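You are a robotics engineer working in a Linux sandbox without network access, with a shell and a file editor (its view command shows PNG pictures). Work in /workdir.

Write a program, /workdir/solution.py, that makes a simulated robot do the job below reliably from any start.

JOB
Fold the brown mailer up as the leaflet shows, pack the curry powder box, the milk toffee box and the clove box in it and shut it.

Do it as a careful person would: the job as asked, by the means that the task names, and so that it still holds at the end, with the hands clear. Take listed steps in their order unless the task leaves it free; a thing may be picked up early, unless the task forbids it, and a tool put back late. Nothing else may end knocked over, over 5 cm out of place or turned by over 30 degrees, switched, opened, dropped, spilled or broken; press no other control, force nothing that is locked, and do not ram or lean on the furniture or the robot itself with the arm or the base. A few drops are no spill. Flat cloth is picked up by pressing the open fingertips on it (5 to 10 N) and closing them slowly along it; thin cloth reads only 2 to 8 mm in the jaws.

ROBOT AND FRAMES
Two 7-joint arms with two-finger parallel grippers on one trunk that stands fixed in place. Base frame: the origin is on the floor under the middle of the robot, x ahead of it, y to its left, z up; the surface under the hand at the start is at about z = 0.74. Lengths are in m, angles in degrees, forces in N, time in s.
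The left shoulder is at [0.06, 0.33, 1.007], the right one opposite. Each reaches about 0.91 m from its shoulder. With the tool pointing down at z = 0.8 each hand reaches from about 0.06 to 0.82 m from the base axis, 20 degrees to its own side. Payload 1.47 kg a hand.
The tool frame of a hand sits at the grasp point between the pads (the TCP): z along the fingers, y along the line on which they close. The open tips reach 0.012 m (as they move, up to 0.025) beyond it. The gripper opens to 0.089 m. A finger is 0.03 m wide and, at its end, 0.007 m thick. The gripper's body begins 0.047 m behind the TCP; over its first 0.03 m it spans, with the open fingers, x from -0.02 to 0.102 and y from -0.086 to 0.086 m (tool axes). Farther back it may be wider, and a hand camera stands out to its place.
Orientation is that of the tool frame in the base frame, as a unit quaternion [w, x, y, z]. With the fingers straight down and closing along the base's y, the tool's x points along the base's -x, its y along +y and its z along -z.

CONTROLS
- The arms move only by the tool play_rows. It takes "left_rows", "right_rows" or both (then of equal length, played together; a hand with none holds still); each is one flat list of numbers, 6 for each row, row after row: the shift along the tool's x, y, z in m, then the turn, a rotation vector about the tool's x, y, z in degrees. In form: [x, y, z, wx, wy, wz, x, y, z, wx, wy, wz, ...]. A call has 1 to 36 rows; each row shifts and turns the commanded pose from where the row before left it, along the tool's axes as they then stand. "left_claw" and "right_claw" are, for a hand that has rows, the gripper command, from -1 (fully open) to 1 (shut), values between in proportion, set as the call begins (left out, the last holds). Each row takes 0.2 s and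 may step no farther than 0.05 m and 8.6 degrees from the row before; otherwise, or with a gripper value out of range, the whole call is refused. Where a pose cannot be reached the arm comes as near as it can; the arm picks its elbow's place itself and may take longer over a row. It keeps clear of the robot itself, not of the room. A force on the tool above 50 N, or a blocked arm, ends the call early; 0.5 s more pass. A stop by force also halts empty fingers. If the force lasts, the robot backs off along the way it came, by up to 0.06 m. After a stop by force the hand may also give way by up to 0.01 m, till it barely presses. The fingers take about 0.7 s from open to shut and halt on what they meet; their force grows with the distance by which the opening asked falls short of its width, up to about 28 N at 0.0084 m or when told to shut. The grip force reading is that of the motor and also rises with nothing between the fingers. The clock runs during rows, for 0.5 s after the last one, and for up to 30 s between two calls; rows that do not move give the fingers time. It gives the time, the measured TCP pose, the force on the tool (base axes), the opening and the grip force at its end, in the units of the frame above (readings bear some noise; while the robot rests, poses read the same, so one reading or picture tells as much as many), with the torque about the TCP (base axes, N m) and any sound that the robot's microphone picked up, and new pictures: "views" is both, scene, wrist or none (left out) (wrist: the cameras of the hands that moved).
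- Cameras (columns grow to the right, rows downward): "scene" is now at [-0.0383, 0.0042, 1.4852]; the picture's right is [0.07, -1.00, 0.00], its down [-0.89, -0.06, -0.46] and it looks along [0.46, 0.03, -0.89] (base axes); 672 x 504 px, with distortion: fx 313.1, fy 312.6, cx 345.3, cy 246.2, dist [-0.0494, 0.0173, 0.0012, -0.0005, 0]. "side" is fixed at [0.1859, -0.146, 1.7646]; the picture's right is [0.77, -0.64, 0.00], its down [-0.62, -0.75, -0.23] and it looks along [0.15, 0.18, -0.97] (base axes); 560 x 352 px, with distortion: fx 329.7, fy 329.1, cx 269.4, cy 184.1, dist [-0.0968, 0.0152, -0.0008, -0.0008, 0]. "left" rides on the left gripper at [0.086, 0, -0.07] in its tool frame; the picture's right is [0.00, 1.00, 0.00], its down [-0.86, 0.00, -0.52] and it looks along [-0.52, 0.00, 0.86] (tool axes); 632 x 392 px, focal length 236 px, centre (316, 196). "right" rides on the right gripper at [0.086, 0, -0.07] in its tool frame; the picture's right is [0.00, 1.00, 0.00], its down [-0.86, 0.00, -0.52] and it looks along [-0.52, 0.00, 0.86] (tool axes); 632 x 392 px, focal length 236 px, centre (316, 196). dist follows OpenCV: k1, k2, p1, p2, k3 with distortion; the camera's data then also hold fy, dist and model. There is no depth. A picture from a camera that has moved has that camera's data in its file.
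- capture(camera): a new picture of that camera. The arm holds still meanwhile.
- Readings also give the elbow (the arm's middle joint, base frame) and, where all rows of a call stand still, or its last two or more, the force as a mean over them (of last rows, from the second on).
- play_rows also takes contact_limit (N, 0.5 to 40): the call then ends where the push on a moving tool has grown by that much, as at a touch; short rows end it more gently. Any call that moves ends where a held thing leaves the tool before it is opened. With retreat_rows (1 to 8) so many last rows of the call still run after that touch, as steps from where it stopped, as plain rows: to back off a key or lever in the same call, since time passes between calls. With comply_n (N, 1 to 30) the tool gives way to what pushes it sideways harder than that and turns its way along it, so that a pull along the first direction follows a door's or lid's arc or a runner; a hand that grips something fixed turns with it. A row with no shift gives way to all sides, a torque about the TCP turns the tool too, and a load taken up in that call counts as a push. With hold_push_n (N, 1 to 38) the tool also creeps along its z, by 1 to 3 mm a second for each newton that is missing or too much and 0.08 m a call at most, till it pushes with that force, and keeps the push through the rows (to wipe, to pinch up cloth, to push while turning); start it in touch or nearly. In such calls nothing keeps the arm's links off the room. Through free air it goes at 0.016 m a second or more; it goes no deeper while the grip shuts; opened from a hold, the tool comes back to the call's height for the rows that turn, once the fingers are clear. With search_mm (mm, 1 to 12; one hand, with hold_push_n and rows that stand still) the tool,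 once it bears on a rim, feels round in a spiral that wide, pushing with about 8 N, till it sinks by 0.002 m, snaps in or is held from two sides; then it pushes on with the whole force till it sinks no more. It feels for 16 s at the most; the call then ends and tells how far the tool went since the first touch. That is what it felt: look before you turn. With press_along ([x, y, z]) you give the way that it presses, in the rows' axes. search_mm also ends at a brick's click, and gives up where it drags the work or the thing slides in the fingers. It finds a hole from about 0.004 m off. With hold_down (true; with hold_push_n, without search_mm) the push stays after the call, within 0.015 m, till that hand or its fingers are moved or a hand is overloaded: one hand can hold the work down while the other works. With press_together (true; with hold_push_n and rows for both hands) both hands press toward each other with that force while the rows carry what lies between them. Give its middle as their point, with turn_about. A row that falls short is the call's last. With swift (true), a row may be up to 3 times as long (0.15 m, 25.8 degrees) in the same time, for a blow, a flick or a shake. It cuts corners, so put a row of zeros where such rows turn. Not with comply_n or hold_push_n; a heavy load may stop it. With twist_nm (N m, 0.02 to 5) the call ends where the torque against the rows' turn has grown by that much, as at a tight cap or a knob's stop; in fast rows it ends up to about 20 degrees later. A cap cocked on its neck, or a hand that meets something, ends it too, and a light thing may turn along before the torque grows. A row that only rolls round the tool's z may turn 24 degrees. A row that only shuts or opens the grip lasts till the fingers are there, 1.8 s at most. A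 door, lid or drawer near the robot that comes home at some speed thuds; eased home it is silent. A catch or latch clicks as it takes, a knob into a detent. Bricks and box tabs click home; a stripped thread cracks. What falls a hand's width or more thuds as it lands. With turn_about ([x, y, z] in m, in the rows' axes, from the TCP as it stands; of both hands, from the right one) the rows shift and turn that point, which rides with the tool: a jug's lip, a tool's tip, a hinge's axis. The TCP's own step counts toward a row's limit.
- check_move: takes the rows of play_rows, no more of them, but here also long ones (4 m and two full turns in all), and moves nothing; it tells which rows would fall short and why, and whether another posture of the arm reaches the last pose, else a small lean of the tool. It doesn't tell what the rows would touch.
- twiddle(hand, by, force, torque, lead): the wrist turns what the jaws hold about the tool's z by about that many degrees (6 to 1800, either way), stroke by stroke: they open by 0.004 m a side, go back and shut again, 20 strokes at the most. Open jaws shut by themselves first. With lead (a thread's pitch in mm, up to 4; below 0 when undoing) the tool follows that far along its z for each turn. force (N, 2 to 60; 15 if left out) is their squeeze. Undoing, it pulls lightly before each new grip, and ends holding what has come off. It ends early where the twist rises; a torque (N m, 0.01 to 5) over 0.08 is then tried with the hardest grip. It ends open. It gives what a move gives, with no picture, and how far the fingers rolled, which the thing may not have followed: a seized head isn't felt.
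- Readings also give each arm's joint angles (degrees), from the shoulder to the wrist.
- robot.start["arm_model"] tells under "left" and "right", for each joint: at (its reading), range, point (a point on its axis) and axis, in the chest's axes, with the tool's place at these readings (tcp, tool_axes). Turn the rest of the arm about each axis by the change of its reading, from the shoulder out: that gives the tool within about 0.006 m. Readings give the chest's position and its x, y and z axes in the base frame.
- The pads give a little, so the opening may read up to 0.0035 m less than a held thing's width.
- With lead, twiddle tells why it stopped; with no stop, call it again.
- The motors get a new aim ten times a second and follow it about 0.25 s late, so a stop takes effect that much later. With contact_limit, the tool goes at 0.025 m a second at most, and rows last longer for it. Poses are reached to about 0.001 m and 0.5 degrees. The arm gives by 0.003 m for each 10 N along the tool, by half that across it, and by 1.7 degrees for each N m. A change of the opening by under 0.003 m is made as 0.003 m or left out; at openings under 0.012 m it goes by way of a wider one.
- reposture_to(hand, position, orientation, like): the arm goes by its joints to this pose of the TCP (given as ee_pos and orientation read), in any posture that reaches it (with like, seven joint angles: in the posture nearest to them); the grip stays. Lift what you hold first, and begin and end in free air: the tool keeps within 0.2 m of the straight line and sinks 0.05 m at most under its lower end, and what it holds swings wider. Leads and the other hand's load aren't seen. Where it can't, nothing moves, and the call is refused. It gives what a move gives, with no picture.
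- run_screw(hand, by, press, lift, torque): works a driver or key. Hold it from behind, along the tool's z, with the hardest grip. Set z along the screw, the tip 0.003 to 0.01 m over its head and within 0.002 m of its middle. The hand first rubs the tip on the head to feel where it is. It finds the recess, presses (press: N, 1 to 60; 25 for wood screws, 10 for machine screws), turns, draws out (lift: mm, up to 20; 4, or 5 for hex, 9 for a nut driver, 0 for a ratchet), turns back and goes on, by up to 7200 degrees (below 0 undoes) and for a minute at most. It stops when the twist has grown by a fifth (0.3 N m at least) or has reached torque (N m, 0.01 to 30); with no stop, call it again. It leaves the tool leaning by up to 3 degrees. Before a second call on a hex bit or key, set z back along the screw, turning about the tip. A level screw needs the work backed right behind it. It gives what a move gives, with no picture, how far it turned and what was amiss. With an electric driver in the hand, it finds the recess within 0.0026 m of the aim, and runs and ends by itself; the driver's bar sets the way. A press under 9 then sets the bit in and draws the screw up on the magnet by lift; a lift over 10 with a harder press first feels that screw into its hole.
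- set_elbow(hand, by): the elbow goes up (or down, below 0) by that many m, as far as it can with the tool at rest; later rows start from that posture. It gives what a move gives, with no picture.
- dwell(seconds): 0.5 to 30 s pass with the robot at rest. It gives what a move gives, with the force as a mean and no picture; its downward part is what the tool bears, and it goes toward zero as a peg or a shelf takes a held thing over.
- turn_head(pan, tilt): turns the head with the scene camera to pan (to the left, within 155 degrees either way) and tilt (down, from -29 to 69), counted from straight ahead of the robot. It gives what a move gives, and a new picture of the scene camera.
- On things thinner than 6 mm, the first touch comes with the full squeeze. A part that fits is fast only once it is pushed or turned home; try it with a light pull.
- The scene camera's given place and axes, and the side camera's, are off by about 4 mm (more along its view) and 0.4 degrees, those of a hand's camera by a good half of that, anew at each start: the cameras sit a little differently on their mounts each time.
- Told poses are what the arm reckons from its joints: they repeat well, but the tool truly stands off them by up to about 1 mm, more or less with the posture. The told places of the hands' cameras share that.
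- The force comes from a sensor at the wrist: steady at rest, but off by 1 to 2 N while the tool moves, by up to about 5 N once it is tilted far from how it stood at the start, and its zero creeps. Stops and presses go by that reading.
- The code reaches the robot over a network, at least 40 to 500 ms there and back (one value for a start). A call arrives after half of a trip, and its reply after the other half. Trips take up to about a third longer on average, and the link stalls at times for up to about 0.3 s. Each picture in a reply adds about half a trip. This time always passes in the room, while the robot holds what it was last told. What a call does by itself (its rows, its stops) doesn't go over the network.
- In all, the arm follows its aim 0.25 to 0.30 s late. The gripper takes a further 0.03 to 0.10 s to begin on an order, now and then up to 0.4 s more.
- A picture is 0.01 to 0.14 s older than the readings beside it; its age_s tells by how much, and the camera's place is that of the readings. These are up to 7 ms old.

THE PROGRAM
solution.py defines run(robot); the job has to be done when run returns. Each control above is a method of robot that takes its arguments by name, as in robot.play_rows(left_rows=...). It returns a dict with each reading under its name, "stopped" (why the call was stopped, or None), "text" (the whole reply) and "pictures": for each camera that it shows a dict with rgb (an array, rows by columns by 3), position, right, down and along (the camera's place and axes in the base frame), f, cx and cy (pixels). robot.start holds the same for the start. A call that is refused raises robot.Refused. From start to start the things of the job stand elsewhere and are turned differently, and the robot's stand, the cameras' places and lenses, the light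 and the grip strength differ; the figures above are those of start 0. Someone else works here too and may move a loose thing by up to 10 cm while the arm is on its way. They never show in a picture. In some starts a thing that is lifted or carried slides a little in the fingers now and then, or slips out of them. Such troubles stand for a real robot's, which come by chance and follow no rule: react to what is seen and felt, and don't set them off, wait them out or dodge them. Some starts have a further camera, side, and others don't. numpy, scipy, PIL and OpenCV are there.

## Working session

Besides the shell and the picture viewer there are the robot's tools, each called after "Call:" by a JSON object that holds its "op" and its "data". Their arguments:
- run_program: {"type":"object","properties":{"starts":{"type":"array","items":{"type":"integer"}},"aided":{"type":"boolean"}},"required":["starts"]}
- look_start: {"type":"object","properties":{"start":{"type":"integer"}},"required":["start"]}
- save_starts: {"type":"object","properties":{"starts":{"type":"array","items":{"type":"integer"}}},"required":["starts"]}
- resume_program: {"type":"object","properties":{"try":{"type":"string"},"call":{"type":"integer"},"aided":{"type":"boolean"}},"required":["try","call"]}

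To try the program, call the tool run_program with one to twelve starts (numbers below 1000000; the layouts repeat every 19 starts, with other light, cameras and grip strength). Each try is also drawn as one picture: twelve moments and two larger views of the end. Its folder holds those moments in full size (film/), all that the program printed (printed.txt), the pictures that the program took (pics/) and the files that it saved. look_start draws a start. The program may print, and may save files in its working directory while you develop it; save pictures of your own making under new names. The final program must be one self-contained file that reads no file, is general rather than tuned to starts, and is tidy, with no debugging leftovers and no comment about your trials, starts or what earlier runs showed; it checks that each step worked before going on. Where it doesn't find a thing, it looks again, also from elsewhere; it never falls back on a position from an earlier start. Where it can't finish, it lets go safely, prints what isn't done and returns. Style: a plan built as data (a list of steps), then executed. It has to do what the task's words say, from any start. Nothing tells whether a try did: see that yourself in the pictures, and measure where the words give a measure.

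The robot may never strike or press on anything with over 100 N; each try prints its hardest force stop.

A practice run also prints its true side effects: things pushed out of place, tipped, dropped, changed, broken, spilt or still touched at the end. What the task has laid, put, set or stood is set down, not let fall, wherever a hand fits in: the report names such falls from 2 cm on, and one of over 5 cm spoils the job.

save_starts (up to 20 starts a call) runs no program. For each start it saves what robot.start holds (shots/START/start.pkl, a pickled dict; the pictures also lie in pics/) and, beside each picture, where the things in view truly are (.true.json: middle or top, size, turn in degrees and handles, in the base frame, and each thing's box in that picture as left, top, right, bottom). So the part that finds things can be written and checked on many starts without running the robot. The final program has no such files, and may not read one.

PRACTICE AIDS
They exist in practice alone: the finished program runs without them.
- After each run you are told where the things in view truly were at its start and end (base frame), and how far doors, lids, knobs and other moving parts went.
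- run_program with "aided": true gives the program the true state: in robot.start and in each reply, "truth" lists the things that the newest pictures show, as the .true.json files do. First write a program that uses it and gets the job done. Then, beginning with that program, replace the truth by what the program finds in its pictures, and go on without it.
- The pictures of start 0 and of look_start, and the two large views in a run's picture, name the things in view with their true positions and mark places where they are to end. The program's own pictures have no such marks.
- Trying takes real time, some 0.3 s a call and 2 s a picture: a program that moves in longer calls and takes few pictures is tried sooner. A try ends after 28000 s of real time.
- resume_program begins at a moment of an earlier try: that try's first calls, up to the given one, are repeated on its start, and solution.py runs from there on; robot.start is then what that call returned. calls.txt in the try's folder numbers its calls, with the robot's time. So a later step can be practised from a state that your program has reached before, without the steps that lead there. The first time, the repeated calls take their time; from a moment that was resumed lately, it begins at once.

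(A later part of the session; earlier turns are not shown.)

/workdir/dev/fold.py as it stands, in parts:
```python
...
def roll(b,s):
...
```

View /workdir/pics/a.png

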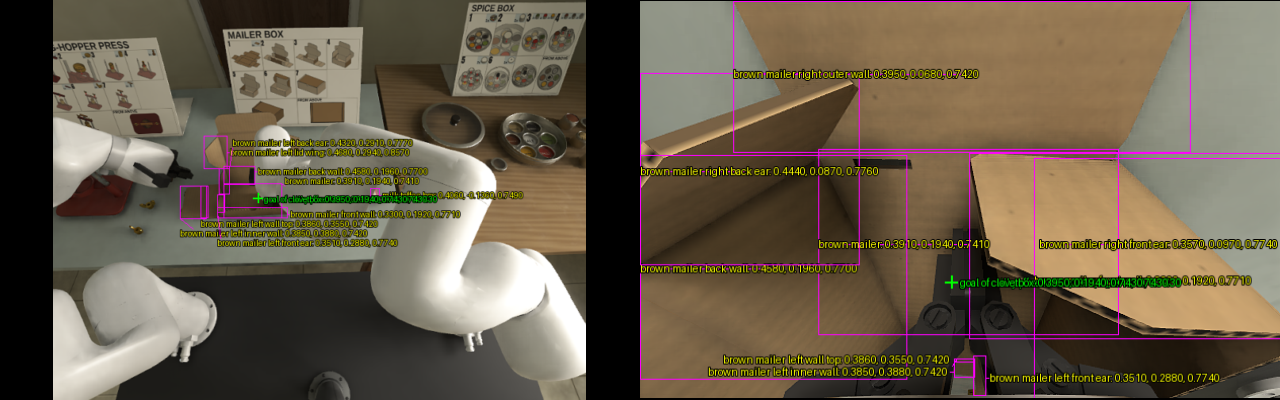

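```bash
cd /workdir; cat > tools/clear.py <<'E'
import numpy as np,cv2
from scipy.spatial.transform import Rotation as Rot
def rz(a): return Rot.from_euler('z',a,degrees=True).as_matrix()
def attitude(az,lu,lv): return Rot.from_rotvec([-lv,lu,0],degrees=True).as_matrix()@rz(az)@np.diag([1.,-1,-1])
def reach(g): return 25.6-55+np.sqrt(55**2-(g/2-9)**2)
def sd(a): return np.sin(np.radians(a))
def cd(a): return np.cos(np.radians(a))
def hand(g):
    "boxes (name,x0,x1,y0,y1,h0,h1), h up from the tips"
    r=reach(g); B=[]
    for s in(-1,1):
        for n,x,a,b,h0,h1 in(('tip',15,0,6.5,0,10),('fing',15,0,12,10,44),('l1',15,0,25,44,55),('l2',15,0,49-g*.08,55,r+50)):
            y=sorted((s*(g/2+a),s*(g/2+b))); B.append((n,-x,x,*y,h0,h1))
    B+=[('body',-20,20,-50-g*.3,50+g*.3,r+47,r+80),('body2',-37,37,-50,50,r+80,r+150),('dark',-60,-37,-18,18,r+82,r+120),
        ('cam',68,104,-21,21,r+50,r+90),('brk',20,70,-12,12,r+62,r+100),('wrist',-42,42,-42,42,r+150,r+290)]
    return B
def poly(P,st=3):
    P=np.array(P,np.float32); lo,hi=P.min(0),P.max(0)
    G=[(x,y) for x in np.arange(lo[0],hi[0],st) for y in np.arange(lo[1],hi[1],st) if cv2.pointPolygonTest(P,(float(x),float(y)),False)>=0]
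    for a,b in zip(P,np.roll(P,1,0)): G+=list(np.linspace(a,b,int(np.linalg.norm(a-b)/2)+2))
    return np.array(G)
WING=poly([(2,0),(5,10),(10,20),(18,30),(30,40),(50,50),(84,50),(102,0)]); EAR=poly([(2,0),(2,50),(43,50),(56,27),(58,0)])
def mailer(B=85,F=85,Lid=0,T=0,W=(0,0),BE=(0,0),FE=(0,0),sides=(0,0)):
    o={}
    def panel(O,A,Bv,P): return O+P[:,:1]*A+P[:,1:]*Bv
    V=np.array([0,1.,0]); dirn=lambda t,e=1:np.array([e*cd(t),0,sd(t)])
    R=lambda a,w:poly([(0,-w),(a,-w),(a,w),(0,w)])
    Ob=np.array([56.5,0,1.5]); Of=np.array([-56.5,0,1.5]); Ol=Ob+60.9*dirn(B); Ot=Ol+109.6*dirn(B+Lid)
    o['B']=panel(Ob,dirn(B),V,R(60.9,92)); o['F']=panel(Of,dirn(F,-1),V,R(60.5,92))
    o['Lid']=panel(Ol,dirn(B+Lid),V,R(109.6,84)); o['T']=panel(Ot,dirn(B+Lid+T),V,poly([(0,-78),(40,-78),(50,-72),(54,-60),(54,60),(50,72),(40,78),(0,78)]))
    for i,s in enumerate((1,-1)):
        c='lr'[i]
        o[c+'W']=panel(Ol+84.4*s*V,dirn(B+Lid),s*V*cd(W[i])+dirn(B+Lid+90)*sd(W[i]),WING)
        o[c+'BE']=panel(Ob+92.4*s*V,dirn(B),s*V*cd(BE[i])+dirn(B+90)*sd(BE[i]),EAR)
        o[c+'FE']=panel(Of+92.4*s*V,dirn(F,-1),s*V*cd(FE[i])+dirn(F+90,-1)*sd(FE[i]),EAR)
        if sides[i]:
            for n,v in(('O',95.8),('I',88.8)): o[c+n]=panel(np.array([0,s*v,1.5]),np.array([0,0,1.]),np.array([1.,0,0]),R(62,56))
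    o['table']=panel(np.array([0,0,1.5]),np.array([1.,0,0]),V,np.array([(x,y) for x in range(-300,300,8) for y in range(-400,400,8)],float))
    return o
def clear(tip,R,g,M,skip=()):
    out=[]
    for k,P in M.items():
        Q=(P-tip)@R*[1,1,-1]
        for n,*b in hand(g):
            if (k,n) in skip or k in skip: continue
            b=np.array(b).reshape(3,2); d=np.maximum(b[:,0]-Q,Q-b[:,1])
            out.append((round(float((np.linalg.norm(np.maximum(d,0),axis=1)+np.minimum(d.max(1),0)).min())-1.5,1),k,n))
    return sorted(out)
E
cat > /tmp/t.py <<'E'
import sys; sys.path.insert(0,'tools')
from clear import *
def at(t,az,lu,lv,r,back=0,z=7,s=1,e=1):
    R=attitude(az,lu,lv); K=np.array([R@[x,y*w,zz] for x in(-15,15) for y in(-1,1) for w,zz in((6.5,0),(12,-10))])
    d=np.array([-e*sd(t),s*cd(t),0]); n=np.array([e*cd(t),s*sd(t),0]); k=K[np.argmin(K@n)]
    p=np.array([e*57.5,s*92.4,z-K[:,2].min()])+d*(r-.7*k@d)+n*(1.5+back-k@n)
    return p,R,(p+k)[2]
Ms={(B,t):{k:v for k,v in mailer(B=B,BE=(t,0)).items() if k in('lW','Lid','B','table','lBE')} for B in(80,90) for t in(0,20,40,60,90,110,130)}
for t in(0,20,40,60,90,110,130):
    res=[]
    for az in(0,20,45,70,90,135,180):
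        for lu in(0,-10,-20):
            for lv in(0,15,30,40):
                p,R,zc=at(t,az,lu,lv,44 if t<70 else 40)
                c=min(clear(p,R,0,Ms[B,t],skip=[('table','tip'),('table','fing'),('lBE','tip'),('lBE','fing'),('B','tip'),('B','fing')])[0] for B in(80,90))
                res.append((c[0],az,lu,lv,c[1],c[2],round(zc)))
    print(t); 
    for az in(0,20,45,70,90,135,180): print('   ',sorted([r for r in res if r[1]==az])[::-1][:3])
E
python3 /tmp/t.py | tr -d "'" | sed 's/, /,/g'
```

```text
0
    [(11.9,0,-20,40,lW,l2,26),(11.4,0,-10,40,lW,l2,26),(7.3,0,0,40,lW,l2,7)]
    [(4.5,20,-20,40,lW,l2,10),(2.8,20,-10,40,lW,l2,13),(1.1,20,0,40,lW,body,18)]
    [(14.6,45,0,40,table,cam,26),(13.2,45,-10,40,lW,body,22),(9.9,45,-20,40,lBE,l1,17)]
    [(10.7,70,-20,30,lBE,l1,23),(7.7,70,-20,40,table,cam,26),(7.5,70,-10,40,table,cam,29)]
    [(9.9,90,-20,30,lW,dark,28),(7.8,90,-10,30,lW,dark,30),(7.6,90,0,30,lW,dark,31)]
    [(7.4,135,-20,30,lBE,l1,17),(6.6,135,0,40,lW,body,23),(6.3,135,-10,40,table,cam,21)]
    [(11.9,180,-20,40,lW,l2,26),(11.8,180,0,40,lW,l2,27),(11.4,180,-10,40,lW,l2,26)]
20
    [(12.7,0,0,40,lW,l2,15),(12.1,0,-20,40,lW,l2,26),(11.7,0,-10,40,lW,l2,26)]
    [(14.0,20,-20,40,table,l2,27),(9.4,20,-10,40,lW,l2,9),(9.2,20,-20,30,lW,l2,26)]
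    [(11.2,45,-20,40,lW,body,17),(10.3,45,0,40,lW,body,26),(9.2,45,-10,40,lW,l2,22)]
    [(12.7,70,-10,30,lW,body2,26),(12.4,70,-20,30,lBE,l1,23),(7.7,70,-20,40,table,cam,26)]
    [(15.0,90,-20,30,lBE,l1,28),(8.0,90,-10,30,lW,dark,30),(6.9,90,0,30,lW,dark,31)]
    [(13.6,135,0,40,lBE,l1,23),(7.2,135,-10,30,lW,dark,20),(6.1,135,-10,40,table,cam,21)]
    [(12.7,180,0,40,lW,l2,15),(12.1,180,-20,40,lW,l2,26),(11.7,180,-10,40,lW,l2,26)]
40
    [(15.7,0,-20,40,lBE,l1,26),(12.1,0,-20,30,lBE,l1,24),(9.2,0,-10,40,lW,l2,26)]
    [(15.2,20,-10,40,lW,l2,18),(13.6,20,-20,40,table,l2,16),(10.2,20,0,40,lW,l2,21)]
    [(14.9,45,-20,40,table,l2,14),(9.8,45,-10,40,lW,l2,17),(9.1,45,0,40,lW,l2,21)]
    [(9.4,70,0,30,lW,body2,21),(9.3,70,-20,30,lW,body,23),(7.6,70,-10,40,table,cam,29)]
    [(16.4,90,-20,30,lBE,l1,28),(14.1,90,-10,30,lW,dark,30),(5.0,90,0,40,table,cam,34)]
    [(12.7,135,0,40,lBE,l1,23),(8.4,135,-20,30,lBE,l1,17),(6.3,135,-10,40,table,cam,21)]
    [(15.7,180,-20,40,lBE,l1,26),(12.1,180,-20,30,lBE,l1,24),(9.2,180,-10,40,lW,l2,26)]
60
    [(16.4,0,-10,40,lBE,l1,15),(16.3,0,-20,40,lBE,l1,26),(12.0,0,-20,30,lBE,l1,24)]
    [(13.7,20,-20,40,table,l2,16),(12.5,20,-20,30,lBE,l1,26),(10.7,20,-10,40,lW,l2,18)]
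    [(15.2,45,-20,40,table,l2,22),(15.0,45,-20,30,lBE,l1,18),(14.4,45,-10,40,lW,l2,25)]
    [(10.0,70,-20,30,lW,l2,17),(7.2,70,-10,40,table,cam,23),(6.9,70,-20,40,table,cam,22)]
    [(16.4,90,-20,30,lW,body,28),(15.3,90,-10,30,lW,body2,22),(10.1,90,0,30,lW,dark,22)]
    [(14.5,135,0,40,table,cam,27),(14.4,135,-10,30,lW,dark,34),(13.0,135,-20,15,lBE,l1,28)]
    [(16.4,180,-10,40,lBE,l1,15),(16.3,180,-20,40,lBE,l1,26),(12.0,180,-20,30,lBE,l1,24)]
90
    [(9.8,0,-10,40,lW,body2,15),(5.8,0,-20,40,lW,cam,15),(-1.0,0,-10,30,lW,cam,13)]
    [(13.6,20,-20,40,table,l2,16),(13.5,20,-20,30,lBE,l1,14),(7.3,20,-10,40,lW,body,18)]
    [(12.6,45,-20,40,lW,l2,22),(10.1,45,-20,30,lW,l2,18),(6.5,45,-20,15,lBE,l1,24)]
    [(14.4,70,-20,30,lW,l2,24),(10.0,70,-20,15,lBE,l1,16),(7.8,70,-20,40,table,cam,28)]
    [(7.9,90,-20,30,lW,l2,22),(5.7,90,-20,15,lW,l2,15),(4.3,90,0,40,table,cam,26)]
    [(13.8,135,-20,15,lBE,l1,28),(11.8,135,-20,30,table,cam,26),(6.8,135,-20,0,lBE,l1,22)]
    [(16.7,180,-20,40,table,l2,15),(11.0,180,0,40,lW,body2,15),(10.7,180,-20,30,lW,dark,13)]
110
    [(2.1,0,0,40,lW,cam,15),(-5.0,0,-10,40,lW,cam,20),(-5.3,0,0,30,lW,brk,14)]
    [(15.1,20,-10,40,lW,body2,16),(13.5,20,-20,40,table,l2,16),(7.3,20,-20,30,lW,cam,14)]
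    [(9.3,45,-20,30,lW,l2,18),(8.9,45,-20,40,lW,l2,22),(8.5,45,-20,15,lBE,l1,24)]
    [(9.3,70,-20,30,lW,l2,24),(7.9,70,-20,15,lW,l2,16),(7.4,70,-20,40,table,cam,28)]
    [(13.4,90,-20,15,lBE,l1,19),(13.0,90,-20,30,lW,l2,26),(5.0,90,-20,0,lBE,l1,23)]
    [(17.9,135,-20,15,lW,body2,20),(11.8,135,-20,30,table,cam,26),(9.4,135,-20,0,lBE,l1,22)]
    [(21.0,180,-20,30,lBE,l1,23),(16.9,180,-20,40,table,l2,25),(14.0,180,-20,15,lBE,l1,31)]
130
    [(-0.5,0,0,40,lW,brk,15),(-11.6,0,-20,40,lW,cam,25),(-11.8,0,-10,40,lW,cam,20)]
    [(7.4,20,-10,40,lW,cam,16),(4.7,20,-20,40,lW,cam,19),(-6.0,20,-10,30,lW,cam,14)]
    [(15.0,45,-20,40,table,l2,16),(3.8,45,-20,15,Lid,l2,24),(2.7,45,-20,30,lW,body2,18)]
    [(4.5,70,-20,0,Lid,l2,22),(3.4,70,-20,15,lW,l2,27),(2.3,70,-20,40,lW,l2,28)]
    [(7.7,90,-20,15,lW,l2,19),(6.8,90,-20,30,lW,l2,26),(5.9,90,-20,0,lBE,l1,23)]
    [(12.3,135,-20,0,lW,l2,14),(12.2,135,-20,15,lW,body,20),(11.9,135,-20,30,table,cam,26)]
    [(18.9,180,-20,30,lW,dark,23),(17.6,180,-20,15,lBE,l1,20),(16.4,180,-20,40,table,l2,25)]
```

```bash
cd /workdir; cat > /tmp/t.py <<'E'
import sys; sys.path.insert(0,'tools')
from clear import *
def at(t,az,lu,lv,r,back=0,z=7,s=1,e=1):
    R=attitude(az,lu,lv); K=np.array([R@[x,y*w,zz] for x in(-15,15) for y in(-1,1) for w,zz in((6.5,0),(12,-10))])
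    d=np.array([-e*sd(t),s*cd(t),0]); n=np.array([e*cd(t),s*sd(t),0]); k=K[np.argmin(K@n)]
    p=np.array([e*57.5,s*92.4,z-K[:,2].min()])+d*(r-.7*k@d)+n*(1.5+back-k@n)
    return p,R,(p+k)[2]
G=np.array([(x,y) for x in range(-100,250,10) for y in range(230,400,10)],float)
def world(B,t):
    m={k:v[::2] for k,v in mailer(B=B,BE=(t,0)).items() if k in('lW','Lid','B','lBE')}
    m['table']=np.array([(x,y,1.5) for x in range(-60,150,10) for y in range(60,230,10)])
    m['low']=np.c_[G,G[:,0]*0+22]; m['tall']=np.array([(x,275,z) for x in range(60,220,10) for z in range(0,110,10)])
    return m
TT=(0,20,40,60,90,110,130)
Ms={(B,t):world(B,t) for B in(81,89) for t in TT}
sk=[('table','tip'),('table','fing'),('lBE','tip'),('lBE','fing'),('B','tip'),('B','fing')]
for t in TT:
    res=[]
    for az in(0,15,30,45,60,75,90,105):
        for lu in(-12,-20,-28):
            for lv in(10,20,28,35,42):
                p,R,zc=at(t,az,lu,lv,45 if t<70 else 41)
                c=min(clear(p,R,0,Ms[B,t],skip=sk)[0] for B in(81,89))
                res.append((c[0],az,lu,lv,c[1],c[2],round(zc)))
    print(t,[max(r for r in res if r[1]==az) for az in(0,15,30,45,60,75,90,105)])
E
python3 /tmp/t.py | tr -d "'" | sed 's/, /,/g'
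```

```text
0 [(8.5,0,-28,35,lW,l2,24),(8.4,15,-28,42,lBE,l1,9),(4.1,30,-20,42,tall,cam,12),(0.2,45,-12,28,lW,body2,19),(-2.1,60,-28,20,lW,body,14),(-2.0,75,-28,20,tall,cam,18),(-0.1,90,-28,20,tall,cam,23),(1.9,105,-28,20,low,cam,13)]
20 [(12.7,0,-28,35,low,body,24),(13.2,15,-20,35,low,l2,26),(7.1,30,-28,35,lBE,l1,10),(3.3,45,-28,28,tall,cam,11),(-0.4,60,-28,20,lW,body,14),(-0.0,75,-28,20,tall,cam,18),(7.4,90,-28,20,tall,cam,23),(9.4,105,-20,20,lW,dark,27)]
40 [(16.3,0,-28,35,lBE,l1,24),(15.9,15,-28,35,table,l2,26),(12.4,30,-20,28,lW,l2,26),(6.1,45,-28,28,lBE,l1,11),(4.9,60,-28,20,lW,l2,14),(7.7,75,-28,20,lW,body,18),(9.5,90,-28,20,low,cam,23),(9.9,105,-20,20,low,cam,27)]
60 [(17.1,0,-28,35,lBE,l1,24),(17.3,15,-20,35,lBE,l1,15),(16.0,30,-20,35,tall,cam,15),(16.4,45,-28,28,lBE,l1,15),(14.9,60,-28,28,lBE,l1,12),(10.1,75,-28,20,lBE,l1,18),(9.4,90,-28,20,low,cam,23),(11.5,105,-28,10,lBE,l1,22)]
90 [(11.1,0,-12,42,lW,cam,16),(17.0,15,-20,35,lBE,l1,15),(17.3,30,-20,35,lBE,l1,15),(16.4,45,-28,28,lBE,l1,15),(18.5,60,-28,28,low,cam,20),(17.4,75,-28,20,lBE,l1,20),(11.1,90,-28,10,lBE,l1,12),(15.3,105,-28,10,lBE,l1,15)]
110 [(-2.3,0,-28,42,lW,cam,28),(14.2,15,-12,42,lW,cam,16),(17.7,30,-28,28,lW,cam,15),(18.1,45,-28,28,lBE,l1,15),(18.7,60,-28,28,lW,l2,20),(18.7,75,-28,20,lBE,l1,20),(17.8,90,-28,20,low,cam,23),(18.9,105,-28,10,lBE,l1,21)]
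130 [(-9.9,0,-28,10,lW,cam,23),(4.4,15,-12,42,lW,cam,16),(11.2,30,-20,42,table,l2,16),(15.1,45,-28,28,lW,l2,15),(13.3,60,-28,20,lW,l2,16),(14.2,75,-28,20,lW,l2,20),(17.9,90,-28,20,lW,l2,23),(19.7,105,-28,20,lW,l2,25)]
```

```bash
cd /workdir; sed -i "s/mailer(B=B,BE=(t,0)).items() if k in('lW','Lid','B','lBE')/mailer(B=B,BE=(t,0),FE=(FE,0)).items() if k in('lW','Lid','B','lBE','F','lFE')/; s/^TT=.*/FE=int(sys.argv[1]); TT=(40,60,90,110,130)/; s/for lu in(-12,-20,-28)/for lu in(-12,-16,-20,-24,-28)/; s/for az in(0,15,30,45,60,75,90,105)/for az in(15,30,45,60,75,90,105)/g" /tmp/t.py; (python3 /tmp/t.py -8 > /tmp/a & python3 /tmp/t.py 78 > /tmp/b; wait; cat /tmp/a; echo; cat /tmp/b) | tr -d "'" | sed 's/, /,/g'
```

```text
40 [(16.2,15,-24,35,lBE,l1,26),(12.5,30,-24,28,tall,cam,26),(6.2,45,-24,28,lBE,l1,13),(4.9,60,-28,20,lW,l2,14),(7.7,75,-28,20,lW,body,18),(12.7,90,-24,20,low,cam,23),(13.5,105,-16,20,low,cam,27)]
60 [(17.3,15,-20,35,lBE,l1,15),(16.0,30,-20,35,tall,cam,15),(16.4,45,-28,28,lBE,l1,15),(14.9,60,-28,28,lBE,l1,12),(10.1,75,-28,20,lBE,l1,18),(10.4,90,-24,20,lW,body,23),(11.5,105,-28,10,lBE,l1,22)]
90 [(18.2,15,-24,35,lBE,l1,15),(17.3,30,-20,35,lBE,l1,15),(16.9,45,-24,35,table,l2,19),(13.5,60,-20,28,lFE,body,21),(11.3,75,-16,20,lW,l2,19),(9.1,90,-24,20,lFE,body,17),(12.4,105,-20,20,lW,body,19)]
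110 [(14.2,15,-12,42,lW,cam,16),(17.1,30,-28,28,lFE,body2,15),(15.5,45,-24,35,lFE,body,19),(9.3,60,-20,35,lW,l2,24),(8.8,75,-16,28,lW,l2,23),(10.7,90,-16,28,low,cam,24),(8.4,105,-12,28,lW,body,23)]
130 [(4.4,15,-12,42,lW,cam,16),(13.4,30,-16,42,lFE,body2,16),(10.7,45,-16,42,lFE,body,15),(7.6,60,-24,28,lFE,body,20),(5.3,75,-24,35,lFE,body,27),(8.7,90,-20,28,F,body,25),(6.4,105,-16,20,lW,l2,21)]

40 [(16.2,15,-24,35,lBE,l1,26),(12.5,30,-24,28,tall,cam,26),(6.2,45,-24,28,lBE,l1,13),(4.9,60,-28,20,lW,l2,14),(7.7,75,-28,20,lW,body,18),(12.7,90,-24,20,low,cam,23),(13.5,105,-16,20,low,cam,27)]
60 [(17.3,15,-20,35,lBE,l1,15),(16.0,30,-20,35,tall,cam,15),(16.4,45,-28,28,lBE,l1,15),(14.9,60,-28,28,lBE,l1,12),(10.1,75,-28,20,lBE,l1,18),(10.4,90,-24,20,lW,body,23),(11.5,105,-28,10,lBE,l1,22)]
90 [(15.0,15,-16,35,lW,body2,15),(13.3,30,-16,42,lFE,fing,19),(9.2,45,-20,35,lFE,fing,20),(6.7,60,-12,28,lW,l2,21),(5.3,75,-12,28,lFE,fing,23),(4.1,90,-20,20,lFE,l1,17),(3.6,105,-12,28,low,cam,22)]
110 [(5.2,15,-28,42,lFE,l1,16),(9.3,30,-16,42,lFE,fing,19),(6.1,45,-16,42,lFE,fing,24),(2.8,60,-16,35,lFE,fing,24),(3.1,75,-12,35,low,cam,26),(2.2,90,-12,35,lFE,l1,27),(1.4,105,-12,35,lFE,l1,26)]
130 [(-3.3,15,-12,42,lFE,l1,16),(-5.8,30,-12,28,lFE,l1,14),(0.7,45,-24,42,lFE,l1,22),(-2.3,60,-16,42,lW,l2,28),(-1.5,75,-12,42,lFE,l1,29),(-2.5,90,-12,42,lFE,l1,29),(2.3,105,-12,10,lFE,l2,16)]
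```

```bash
cd /workdir; ls; ls dev tools; cat dev/lib1.py; cat dev/fold.py; cat dev/e10.py
```

```text
__pycache__
dev
pics
runs
shots
solution.py
start0
tools
dev:
e1.py
e10.py
e11.py
e2.py
e3.py
e4.py
e5.py
e6.py
e7.py
e8.py
e9.py
fold.py
lib0.py
lib1.py

tools:
b.sh
clear.py
geo.py
grip.py
l.sh
mont.py
pic.py
top.py
import numpy as np, cv2, pickle
np.set_printoptions(suppress=True,linewidth=200)
from scipy.spatial.transform import Rotation as Rot

def rz(a): return Rot.from_euler('z',a,degrees=True).as_matrix()
def qmat(q): return Rot.from_quat([q[1],q[2],q[3],q[0]]).as_matrix()
FLIP=np.diag([1.,-1,-1])
def attitude(az,lu,lv): return Rot.from_rotvec([-lv,lu,0],degrees=True).as_matrix()@rz(az)@FLIP
def reach(g): return 25.6-55+np.sqrt(55**2-(g/2-9)**2)
def claw_of(g): return float(np.clip(np.interp(g,[0,17.5,44.5,88.9],[1,.6,0,-1]),-1,1))
SIGN={'left':1,'right':-1}
LOG=open('log.txt','w')
def log(*a): print(*a,file=LOG,flush=True)
SHORT={'back wall':'B','front wall':'F','lid':'Lid','tuck flap':'T'}
def short(n):
    n=n.replace('brown mailer ','')
    if n in SHORT: return SHORT[n]
    w=n.split(); return w[0][0]+{'back ear':'BE','front ear':'FE','outer wall':'O','inner wall':'I','wall top':'Top','lid wing':'W'}[' '.join(w[1:])]

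class Bot:
    """state per hand: [x,y,z (mm, base, TCP), az, lean_x, lean_y]"""
    def __init__(s,robot):
        s.r=robot; s.last=robot.start; s.cmd={}; s.gap={}; s.O=np.array([0,0,740.]); s.yaw=0.; s.n=0; s.watch=None
        for h in SIGN:
            if robot.start['t']>0: s.cmd[h]=np.array([0,0,0,-30*SIGN[h],0,0.])
            else: s.cmd[h]=np.array([0,0,0,-180*SIGN[h],0,0.])
            s.sync(h); s.gap[h]=s.last[h+'_finger_gap']*1000
    def meas(s,h):
        R=qmat(s.last[h+'_orientation']); up=-R[:,2]
        t=np.degrees(np.arccos(np.clip(up[2],-1,1))); l=up[:2]/max(np.hypot(*up[:2]),1e-9)*t
        Q=Rot.from_rotvec([-l[1],l[0],0],degrees=True).as_matrix().T@R
        az=np.degrees(np.arctan2(Q[1,0],Q[0,0])); mid=s.cmd[h][3] if h in s.cmd else -30*SIGN[h]
        az=(az-mid+180)%360-180+mid
        return np.array([*(np.array(s.last[h+'_ee_pos'])*1000),az,*l])
    def sync(s,h): s.cmd[h]=s.meas(h)
    def truth(s): return {t['name']:t for t in s.last.get('truth',[])}
    def frame_truth(s):
        T=s.truth(); m=T['brown mailer']; s.O=np.array([m['centre'][0]*1000,m['centre'][1]*1000,740.]); s.yaw=m['yaw']+90
        K={'left outer wall':(0,95.8),'right outer wall':(0,-95.8),'back wall':(56.5,0),'front wall':(-56.5,0)}
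        a=[(0,0)]; q=[s.O[:2]]
        for k,v in K.items():
            if 'brown mailer '+k in T: a.append(v); q.append(np.array(T['brown mailer '+k]['pivot'][:2])*1000)
        a=np.array(a)@[1,1j]; q=np.array(q)@[1,1j]
        if len(a)>2:
            w=np.degrees(np.angle(np.sum((q-q.mean())*np.conj(a-a.mean())))); s.yaw=(s.yaw+w)/2
            o=np.mean(q-a*np.exp(1j*np.radians(s.yaw))); s.O[:2]=o.real,o.imag
        log('   frame',np.round(s.O,1),round(s.yaw,1))
    def P(s,h,u,v,z,az,lu=0,lv=0,pt=(0,0,0),gap=None):
        g=s.gap[h] if gap is None else gap
        M=rz(s.yaw); l=M@[lu,lv,0]; R=attitude(az+s.yaw,l[0],l[1])
        return np.array([*(s.O+M@[u,v,z]-R@(np.array(pt,float)+[0,0,reach(g)])),az+s.yaw,l[0],l[1]])
    def tip(s,h,pt=(0,0,0)):
        m=s.meas(h); R=attitude(*m[3:])
        return rz(-s.yaw)@(m[:3]+R@(np.array(pt,float)+[0,0,reach(s.last[h+'_finger_gap']*1000)])-s.O)
    def force(s,h): return rz(-s.yaw)@np.array(s.last.get(h+'_mean force',s.last[h+'_contact_force']))
    def need(s,a,b,step,ang):
        d=np.degrees(Rot.from_matrix(attitude(*a[3:]).T@attitude(*b[3:])).magnitude())
        d=max(d,np.linalg.norm(b[3:]-a[3:]))
        return max(1,int(np.ceil(max(np.linalg.norm(b[:3]-a[:3])/step,d/ang)-1e-6)))
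    def move(s,step=40,ang=8,hold=0,tag='',lgap=None,rgap=None,left=None,right=None,**kw):
        W={h:(w if isinstance(w,list) else [w]) for h,w in(('left',left),('right',right)) if w is not None}
        G={h:g for h,g in(('left',lgap),('right',rgap)) if g is not None}
        for h in G: W.setdefault(h,[s.cmd[h]]); s.gap[h]=G[h]
        for h in W:
            e=s.meas(h)-s.cmd[h]
            if np.linalg.norm(e[:3])>1.8 and not any(w is s.cmd[h] for w in W[h]): s.sync(h)
        n=max(map(len,W.values())); path={h:[s.cmd[h]] for h in W}
        for h in W: W[h]=W[h]+[W[h][-1]]*(n-len(W[h]))
        for k in range(n):
            m=max(s.need(path[h][-1],W[h][k],step,ang) for h in W)
            for h in W:
                a=path[h][-1]; path[h]+=[a+(W[h][k]-a)*j/m for j in range(1,m+1)]
        for h in W: path[h]+=[path[h][-1]]*hold
        N=len(next(iter(path.values())))-1
        for i in range(0,N,36):
            a={}
            for h in W:
                part=path[h][i:i+37]; rows=[]
                for p,q in zip(part,part[1:]):
                    R=attitude(*p[3:]); rows+=list(R.T@(q[:3]-p[:3])/1000)+list(Rot.from_matrix(R.T@attitude(*q[3:])).as_rotvec(degrees=True))
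                a[h+'_rows']=[float(x) for x in rows]; s.cmd[h]=part[-1]
                if h in G and i==0: a[h+'_claw']=claw_of(G[h])
            s.last=s.r.play_rows(**a,**kw); s.n+=1
            if s.last['stopped']:
                for h in W: s.sync(h)
                break
        txt=''
        for h in W:
            e=s.meas(h)-s.cmd[h]
            txt+=f" {h[0]} tip{np.round(s.tip(h),1)} F{np.round(s.force(h),1)}"
            if 'hold_push_n' in kw and not kw.get('hold_down'): s.sync(h)
            elif 'hold_push_n' in kw: s.sync(h)
            elif np.linalg.norm(e[:3])>3.5 or np.linalg.norm(e[3:])>1.5: txt+=f" ERR{np.round(e).astype(int)} J{np.round(s.last[h+'_joint angles']).astype(int)}"
            if h in G: txt+=f" gap{s.last[h+'_finger_gap']*1000:.1f}"
        for h in SIGN:
            if h not in W and np.linalg.norm(s.force(h))>1.8: txt+=f" ({h[0]} {np.round(s.tip(h),1)} F{np.round(s.force(h),1)})"
        st=s.last['stopped']
        extra={k:v for k,v in s.last.items() if k not in s.r.start and 'mean' not in k and 'allow' not in k and not k.startswith('stop') and 'still' not in k}
        log(s.n,tag,txt,('TOUCH' if 'as much as' in st else st[:110]) if st else '',extra if extra else '',s.ang(s.watch) if s.watch else '')
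        return st
    def cap(s,cam='side',tag=''):
        r=s.r.capture(camera=cam); s.n+=1
        if 'truth' in r: s.last=dict(s.last,truth=r['truth']); s.angles(tag+' '+cam)
        return r['pictures'][cam]
    def ang(s,only=None):
        T=s.truth(); m=T.get('brown mailer')
        return ' '.join(f"{short(n)}={t['now']+0:.0f}" for n,t in sorted(T.items()) if 'now' in t and 'mailer' in n and (short(n) in only if only else abs(t['now'])>1))+(' | %s %d %d'%(np.round(rz(-s.yaw)@(np.array(m['centre'])*1000-s.O)).astype(int),m['yaw']+90-round(s.yaw),m['tilt']) if m else '')
    def angles(s,tag=''):
        log('   >>',s.n,tag,s.ang())
    def along(s,h,d): return [float(x) for x in attitude(*s.cmd[h][3:]).T@rz(s.yaw)@np.array(d,float)/np.linalg.norm(d)]
    def rel(s,h,du=0,dv=0,dz=0):
        c=s.cmd[h].copy(); c[:3]+=rz(s.yaw)@[du,dv,dz]; return c
def sd(a): return np.sin(np.radians(a))
def cd(a): return np.cos(np.radians(a))
class Side:
    """poses in the frame of one wall: x outward from the floor's middle, s along the hinge (to the left of outward)"""
    def __init__(s,b,h,az,turn=0): s.b,s.h,s.az,s.turn=b,h,az,turn; s.M=rz(az); s.flip=np.array([cd(turn),cd(turn),1]) if turn%180==0 else np.ones(3)
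    def __call__(s,x,y,z,lean=0,roll=0,yaw=0,pt=(0,0,0),gap=None):
        p=s.M@[x,y,z]; l=s.M@[lean,roll,0]
        return s.b.P(s.h,*p,s.az+s.turn+yaw,l[0],l[1],pt=s.flip*pt,gap=gap)
    def tip(s,pt=(0,0,0)): return s.M.T@s.b.tip(s.h,s.flip*pt)
    def force(s): return s.M.T@s.b.force(s.h)
    def along(s,d): return s.b.along(s.h,s.M@np.array(d,float))
    def move(s,w,gap=None,**k):
        if gap is not None: k[s.h[0]+'gap']=gap
        return s.b.move(**{s.h:w},**k)
    def settle(s,w,**k):
        s.b.sync(s.h); return s.move(w,**k)

def hold(b,h,pose,N=25):
    b.move(**{h:pose(40)}); b.move(**{h:pose(13)})
    b.move(**{h:pose(-2)},step=3,contact_limit=3,tag='hold')
    b.move(**{h:b.cmd[h]},hold=6,hold_push_n=N,hold_down=True,press_along=b.along(h,[0,0,-1]))
def up(b,h,dz):
    b.sync(h); b.move(**{h:[b.rel(h,dz=8),b.rel(h,dz=dz)]},step=20)
def look(b,cam='side'):
    b.cap(cam); b.frame_truth()
def dwell(b,t,tag=''):
    b.last=b.r.dwell(seconds=t); log('   dwell',tag,np.round(b.force('left'),1),np.round(b.force('right'),1),b.ang())
C=(-15,0,0)
def pry(S,edge,y,N,h=6,n=3):
    b=S.b; PT={1:(-15,23.5,0),-1:(-15,-23.5,0)}
    def at(s,x,z,roll,yaw): return S(x,y-23.5*s,z,roll=roll*s,yaw=-yaw*s,pt=PT[s],gap=40)
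    S.move(at(1,edge+8,30,0,4),gap=40,hold=1)
    S.move(at(1,edge+8,6,0,4))
    S.move(at(1,edge+8,-3,0,4),step=3,contact_limit=2,tag='table')
    z0=S.tip(PT[1])[2]+0.6
    S.move(at(1,edge+7,z0,0,4))
    S.move(at(1,edge-8,z0,0,4),step=2,contact_limit=2,tag='edge')
    k=lambda:dict(hold_push_n=N,press_along=S.along([-1,0,0]))
    S.move(b.cmd[S.h],hold=4,tag='press',**k())
    r=np.degrees(np.arcsin(h/50)); s=1
    for i in range(n):
        x=S.tip(PT[s])[0]
        S.move([at(s,x,z0+h,r,4),at(s,x,z0+h,r,0),at(-s,x,z0+.3,-r,4)],step=1,ang=1.5,tag='walk',**k()); s=-s
    x=S.tip(PT[s])[0]
    S.move([at(s,x,z0+1,0,4),at(s,x,z0+1,0,0)],step=1.5,ang=2,tag='level',**k())
    return S.tip(C)
def on(hinge,r,th): return np.array([hinge+r*cd(th)+1.5*sd(th),1.5+r*sd(th)-1.5*cd(th)])
def swing(S,y,x,L,z0,T,Fmax):
    ph=np.degrees(np.arcsin(z0/L)); hx=x-L*cd(ph)+1.5; log('hinge',hx)
    def edge(t): return S(hx+np.interp(t,[ph,30],[L,L-1.5])*cd(t),y,L*sd(t)-np.interp(t,[ph,90],[z0-1,12]),pt=C)
    S.b.sync(S.h)
    for t in T:
        S.move([edge(q) for q in np.atleast_1d(t)],step=6,hold=3,tag=f'arc{t}')
        f=S.force()[0]
        if f>Fmax: hx+=min(2,(f-Fmax+.6)*.6)
    log('hinge',hx)
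    return hx
def front(b):
    L=lambda *a,**k:b.P('left',*a,**k); R=lambda *a,**k:b.P('right',*a,**k)
    b.move(left=L(0,100,220,-90),right=R(-100,-200,220,170),lgap=0,rgap=0)
    b.move(left=L(32,10,100,90,40,10),right=R(-140,-40,80,170))
    hold(b,'left',lambda z:L(32,10,z,90,40,10),30)
    b.cap(); b.watch=['F','lFE']
    S=Side(b,'right',180); y=42
    pry(S,117,y,6); th=15
    for t in (30,45,58):
        x,_,z=S.tip(C); d=on(0,60.5,t)-on(0,60.5,th); th=t
        S.move(S(x+d[0],y,z+d[1],pt=C),step=1.5,hold_push_n=5,press_along=S.along([-1,0,0]),tag='arc')
    def push(th,r=52): x,z=on(52,r,th); return S(x,y,z,pt=C)
    S.move([S(on(52,60.5,70)[0],y,46,pt=C)]+[push(t) for t in range(90,151,10)],step=5,hold=2,tag='over')
    dwell(b,6)
    S.move([push(t) for t in range(140,89,-10)]+[S(85,y,50,pt=C),S(90,y,100,pt=C)],step=8,hold=2,tag='free')
    up(b,'left',100)
    b.move(left=L(0,200,220,0),right=R(-60,-100,200,90))
def drag(b,x,y,yaw):
    R=lambda *a,**k:b.P('right',*a,**k)
    b.move(right=R(-58,-30,90,90,gap=30),rgap=30)
    b.move(right=R(-58,-30,28,90))
    b.move(right=R(-58,-30,28,90,gap=3),rgap=0,hold=5,tag='grip')
    a=np.array([*b.O[:2],b.yaw]); W=[]
    for f in np.linspace(0,1,6)[1:]:
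        q=a+(np.array([x,y,yaw])-a)*f; b.O[:2]=q[:2]; b.yaw=q[2]; W.append(R(-58,-30,28,90,gap=3))
    b.move(right=W,step=10,ang=3,hold=2,tag='dragged')
    b.move(rgap=30,hold=3); up(b,'right',90)
def back(b):
    L=lambda *a,**k:b.P('left',*a,**k); R=lambda *a,**k:b.P('right',*a,**k)
    b.watch=['B','Lid','T','lBE']
    S=Side(b,'left',0,-180); y=-30
    b.move(right=R(-25,-145,130,-90,0,-30,gap=0),rgap=0,left=S(260,y,280))
    hold(b,'right',lambda z:R(-25,-145,z,-90,0,-30,pt=(15,0,0)),30)
    b.cap()
    S.move(S(289,y,60,pt=C))
    x,_,z=pry(S,281,y,3,h=11,n=4)
    hx=swing(S,y,x,224.3,34,[12,16,20,24,28,33,39,46,(55,65,75,85)],2.2)
    def push(th,r,yaw=0):
        x,z=on(hx,r,th); return S(x+15,y,z,yaw=yaw)
    S.move([push(t,205) for t in(95,105,115)],step=12,tag='top')
    S.move(push(120,205,180),gap=0,tag='spin')
    S.move([push(122,150,180),push(120,100,180),push(120,52,180)],step=10,tag='down')
    S.move([push(t,52,180) for t in(130,140,149)],step=4,hold=2,tag='over')
    dwell(b,6)
    S.move([push(t,52,180) for t in(140,125,115)]+[S(75,y,50,yaw=180,lean=5),S(130,y,55,yaw=180,lean=5),S(130,y,260,yaw=180)],step=10,tag='free')
    up(b,'right',120)

HAND={1:'left',-1:'right'}
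def hold_floor(b,s):
    """the hand of side s holds the floor"""
    h=HAND[s]; pose=lambda z:b.P(h,-4,55*s,z,90*s,-5,10*s,pt=(15,0,0),gap=0)
    b.move(**{h:b.P(h,-40,110*s,150,90*s,-5,10*s,gap=0),h[0]+'gap':0}); b.move(**{h:pose(90)}); hold(b,h,pose,25)
def unhold(b,s):
    h=HAND[s]; up(b,h,80); b.move(**{h:b.P(h,-60,200*s,170,90*s if 0 else (b.cmd[h][3]-b.yaw),-5,10*s)})
def ear(b,s,e,peak=140):
    h=HAND[s]; az,lu,lv=(-135*s,-12,35*s) if e>0 else (-135*s,0,8*s)
    R=attitude(az,lu,lv); K=np.array([R@[x,y*w,z] for x in(-15,15) for y in(-1,1) for w,z in((6.5,0),(12,-10))])
    def at(t,back=0,z=8):
        d=np.array([-e*sd(t),s*cd(t),0]); n=np.array([e*cd(t),s*sd(t),0]); k=K[np.argmin(K@n)]
        p=np.array([e*57.5,s*92.4,z-K[:,2].min()])+d*(38-.6*k@d)+n*(1.5+back-k@n)
        return b.P(h,*p,az,lu,lv,gap=0)
    b.watch=['B','F','Lid',h[0]+'BE',h[0]+'FE',h[0]+'W']
    a=at(-12,8); out=lambda dv,dz:np.r_[a[:3]+rz(b.yaw)@[0,dv*s,dz],a[3:]]
    b.move(**{h:b.P(h,-60,230*s,170,az,lu,lv,gap=0),h[0]+'gap':0})
    b.move(**{h:[out(70,100),out(25,30),a]},step=25,tag='by ear')
    for T in(range(0,46,15),range(60,91,15),[105,120,130,peak]): b.move(**{h:[at(t) for t in T]},step=6,hold=2,tag='ear')
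    dwell(b,5)
    b.move(**{h:[at(t) for t in(125,110,95,80)]+[at(68,4)]},step=8,tag='back')
    b.move(**{h:b.rel(h,-10*(e>0),40*s,90)},step=20,tag='out')
def side(b,s):
    h=HAND[s]; S=Side(b,h,90*s,-180*s); c=h[0]; y=3*s
    b.watch=['B','F','Lid',c+'BE',c+'FE',c+'O',c+'Top',c+'I']
    b.move(**{h:S(232,y,130,pt=C,gap=40),c+'gap':40})
    x,_,z=pry(S,223,y,3.5,h=9,n=3)
    hx=swing(S,y,x,127,22,[16,22,28,35,45,55,(65,75,85,95)],3.5)
    dwell(b,3)
    S.move([S(130,y,105,pt=C),S(190,y,90,pt=C),S(195,y,140,pt=C)],step=10,tag='free')
def roll(b,s):
    h=HAND[s]; c=h[0]; b.watch=['B','F','Lid',c+'BE',c+'FE',c+'O',c+'Top',c+'I']
    g=58
    def at(x,z,g=58): return b.P(h,-2,s*(x+g/2),z,-180*s,-8,0,gap=g)     # x: pad of the leading finger
    def face(a,r=44): return np.array([95.8-7*sd(a/2)-r*sd(a)+1.5*cd(a),62.4+7*cd(a/2)+r*cd(a)+1.5*sd(a)])
    b.move(**{h:at(205,140),c+'gap':g}); b.move(**{h:at(195,88)})
    b.move(**{h:[at(150,100),at(125,108)]},step=8,tag='up')
    for A in([15,30],[45,60],[75,90]):
        b.move(**{h:[at(face(a)[0]+6.5,face(a)[1]+2) for a in A]},step=6,hold=2,tag=f'over{A}')
    b.move(**{h:at(51,56)},step=5,hold=2,tag='100')
    unhold(b,-s)
    for a in(120,135,150,165):
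        x,z=face(a,42); g=98-x
        b.move(**{h:at(x,z+2,g),c+'gap':g},step=4,hold=2,tag=f'down{a}')
    b.move(**{h:at(87.3,18,10),c+'gap':12},step=4,hold=4,tag='near')
    b.move(**{c+'gap':0},hold=5,tag='squeeze'); log(b.last[h+'_finger_force'])
    b.move(**{c+'gap':30},hold=4,tag='open'); up(b,h,100)
def run(robot):
    b=Bot(robot); b.frame_truth(); back(b)
    b.move(left=b.P('left',0,250,260,0)); look(b)
    b.move(right=b.P('right',-60,-100,200,90)); drag(b,390,190,0); look(b)
    b.move(right=b.P('right',-60,-230,170,135))
    hold_floor(b,1); b.cap(); ear(b,-1,-1); ear(b,-1,1); unhold(b,1); look(b)
    hold_floor(b,-1); b.cap(); ear(b,1,-1); ear(b,1,1); b.cap()
```

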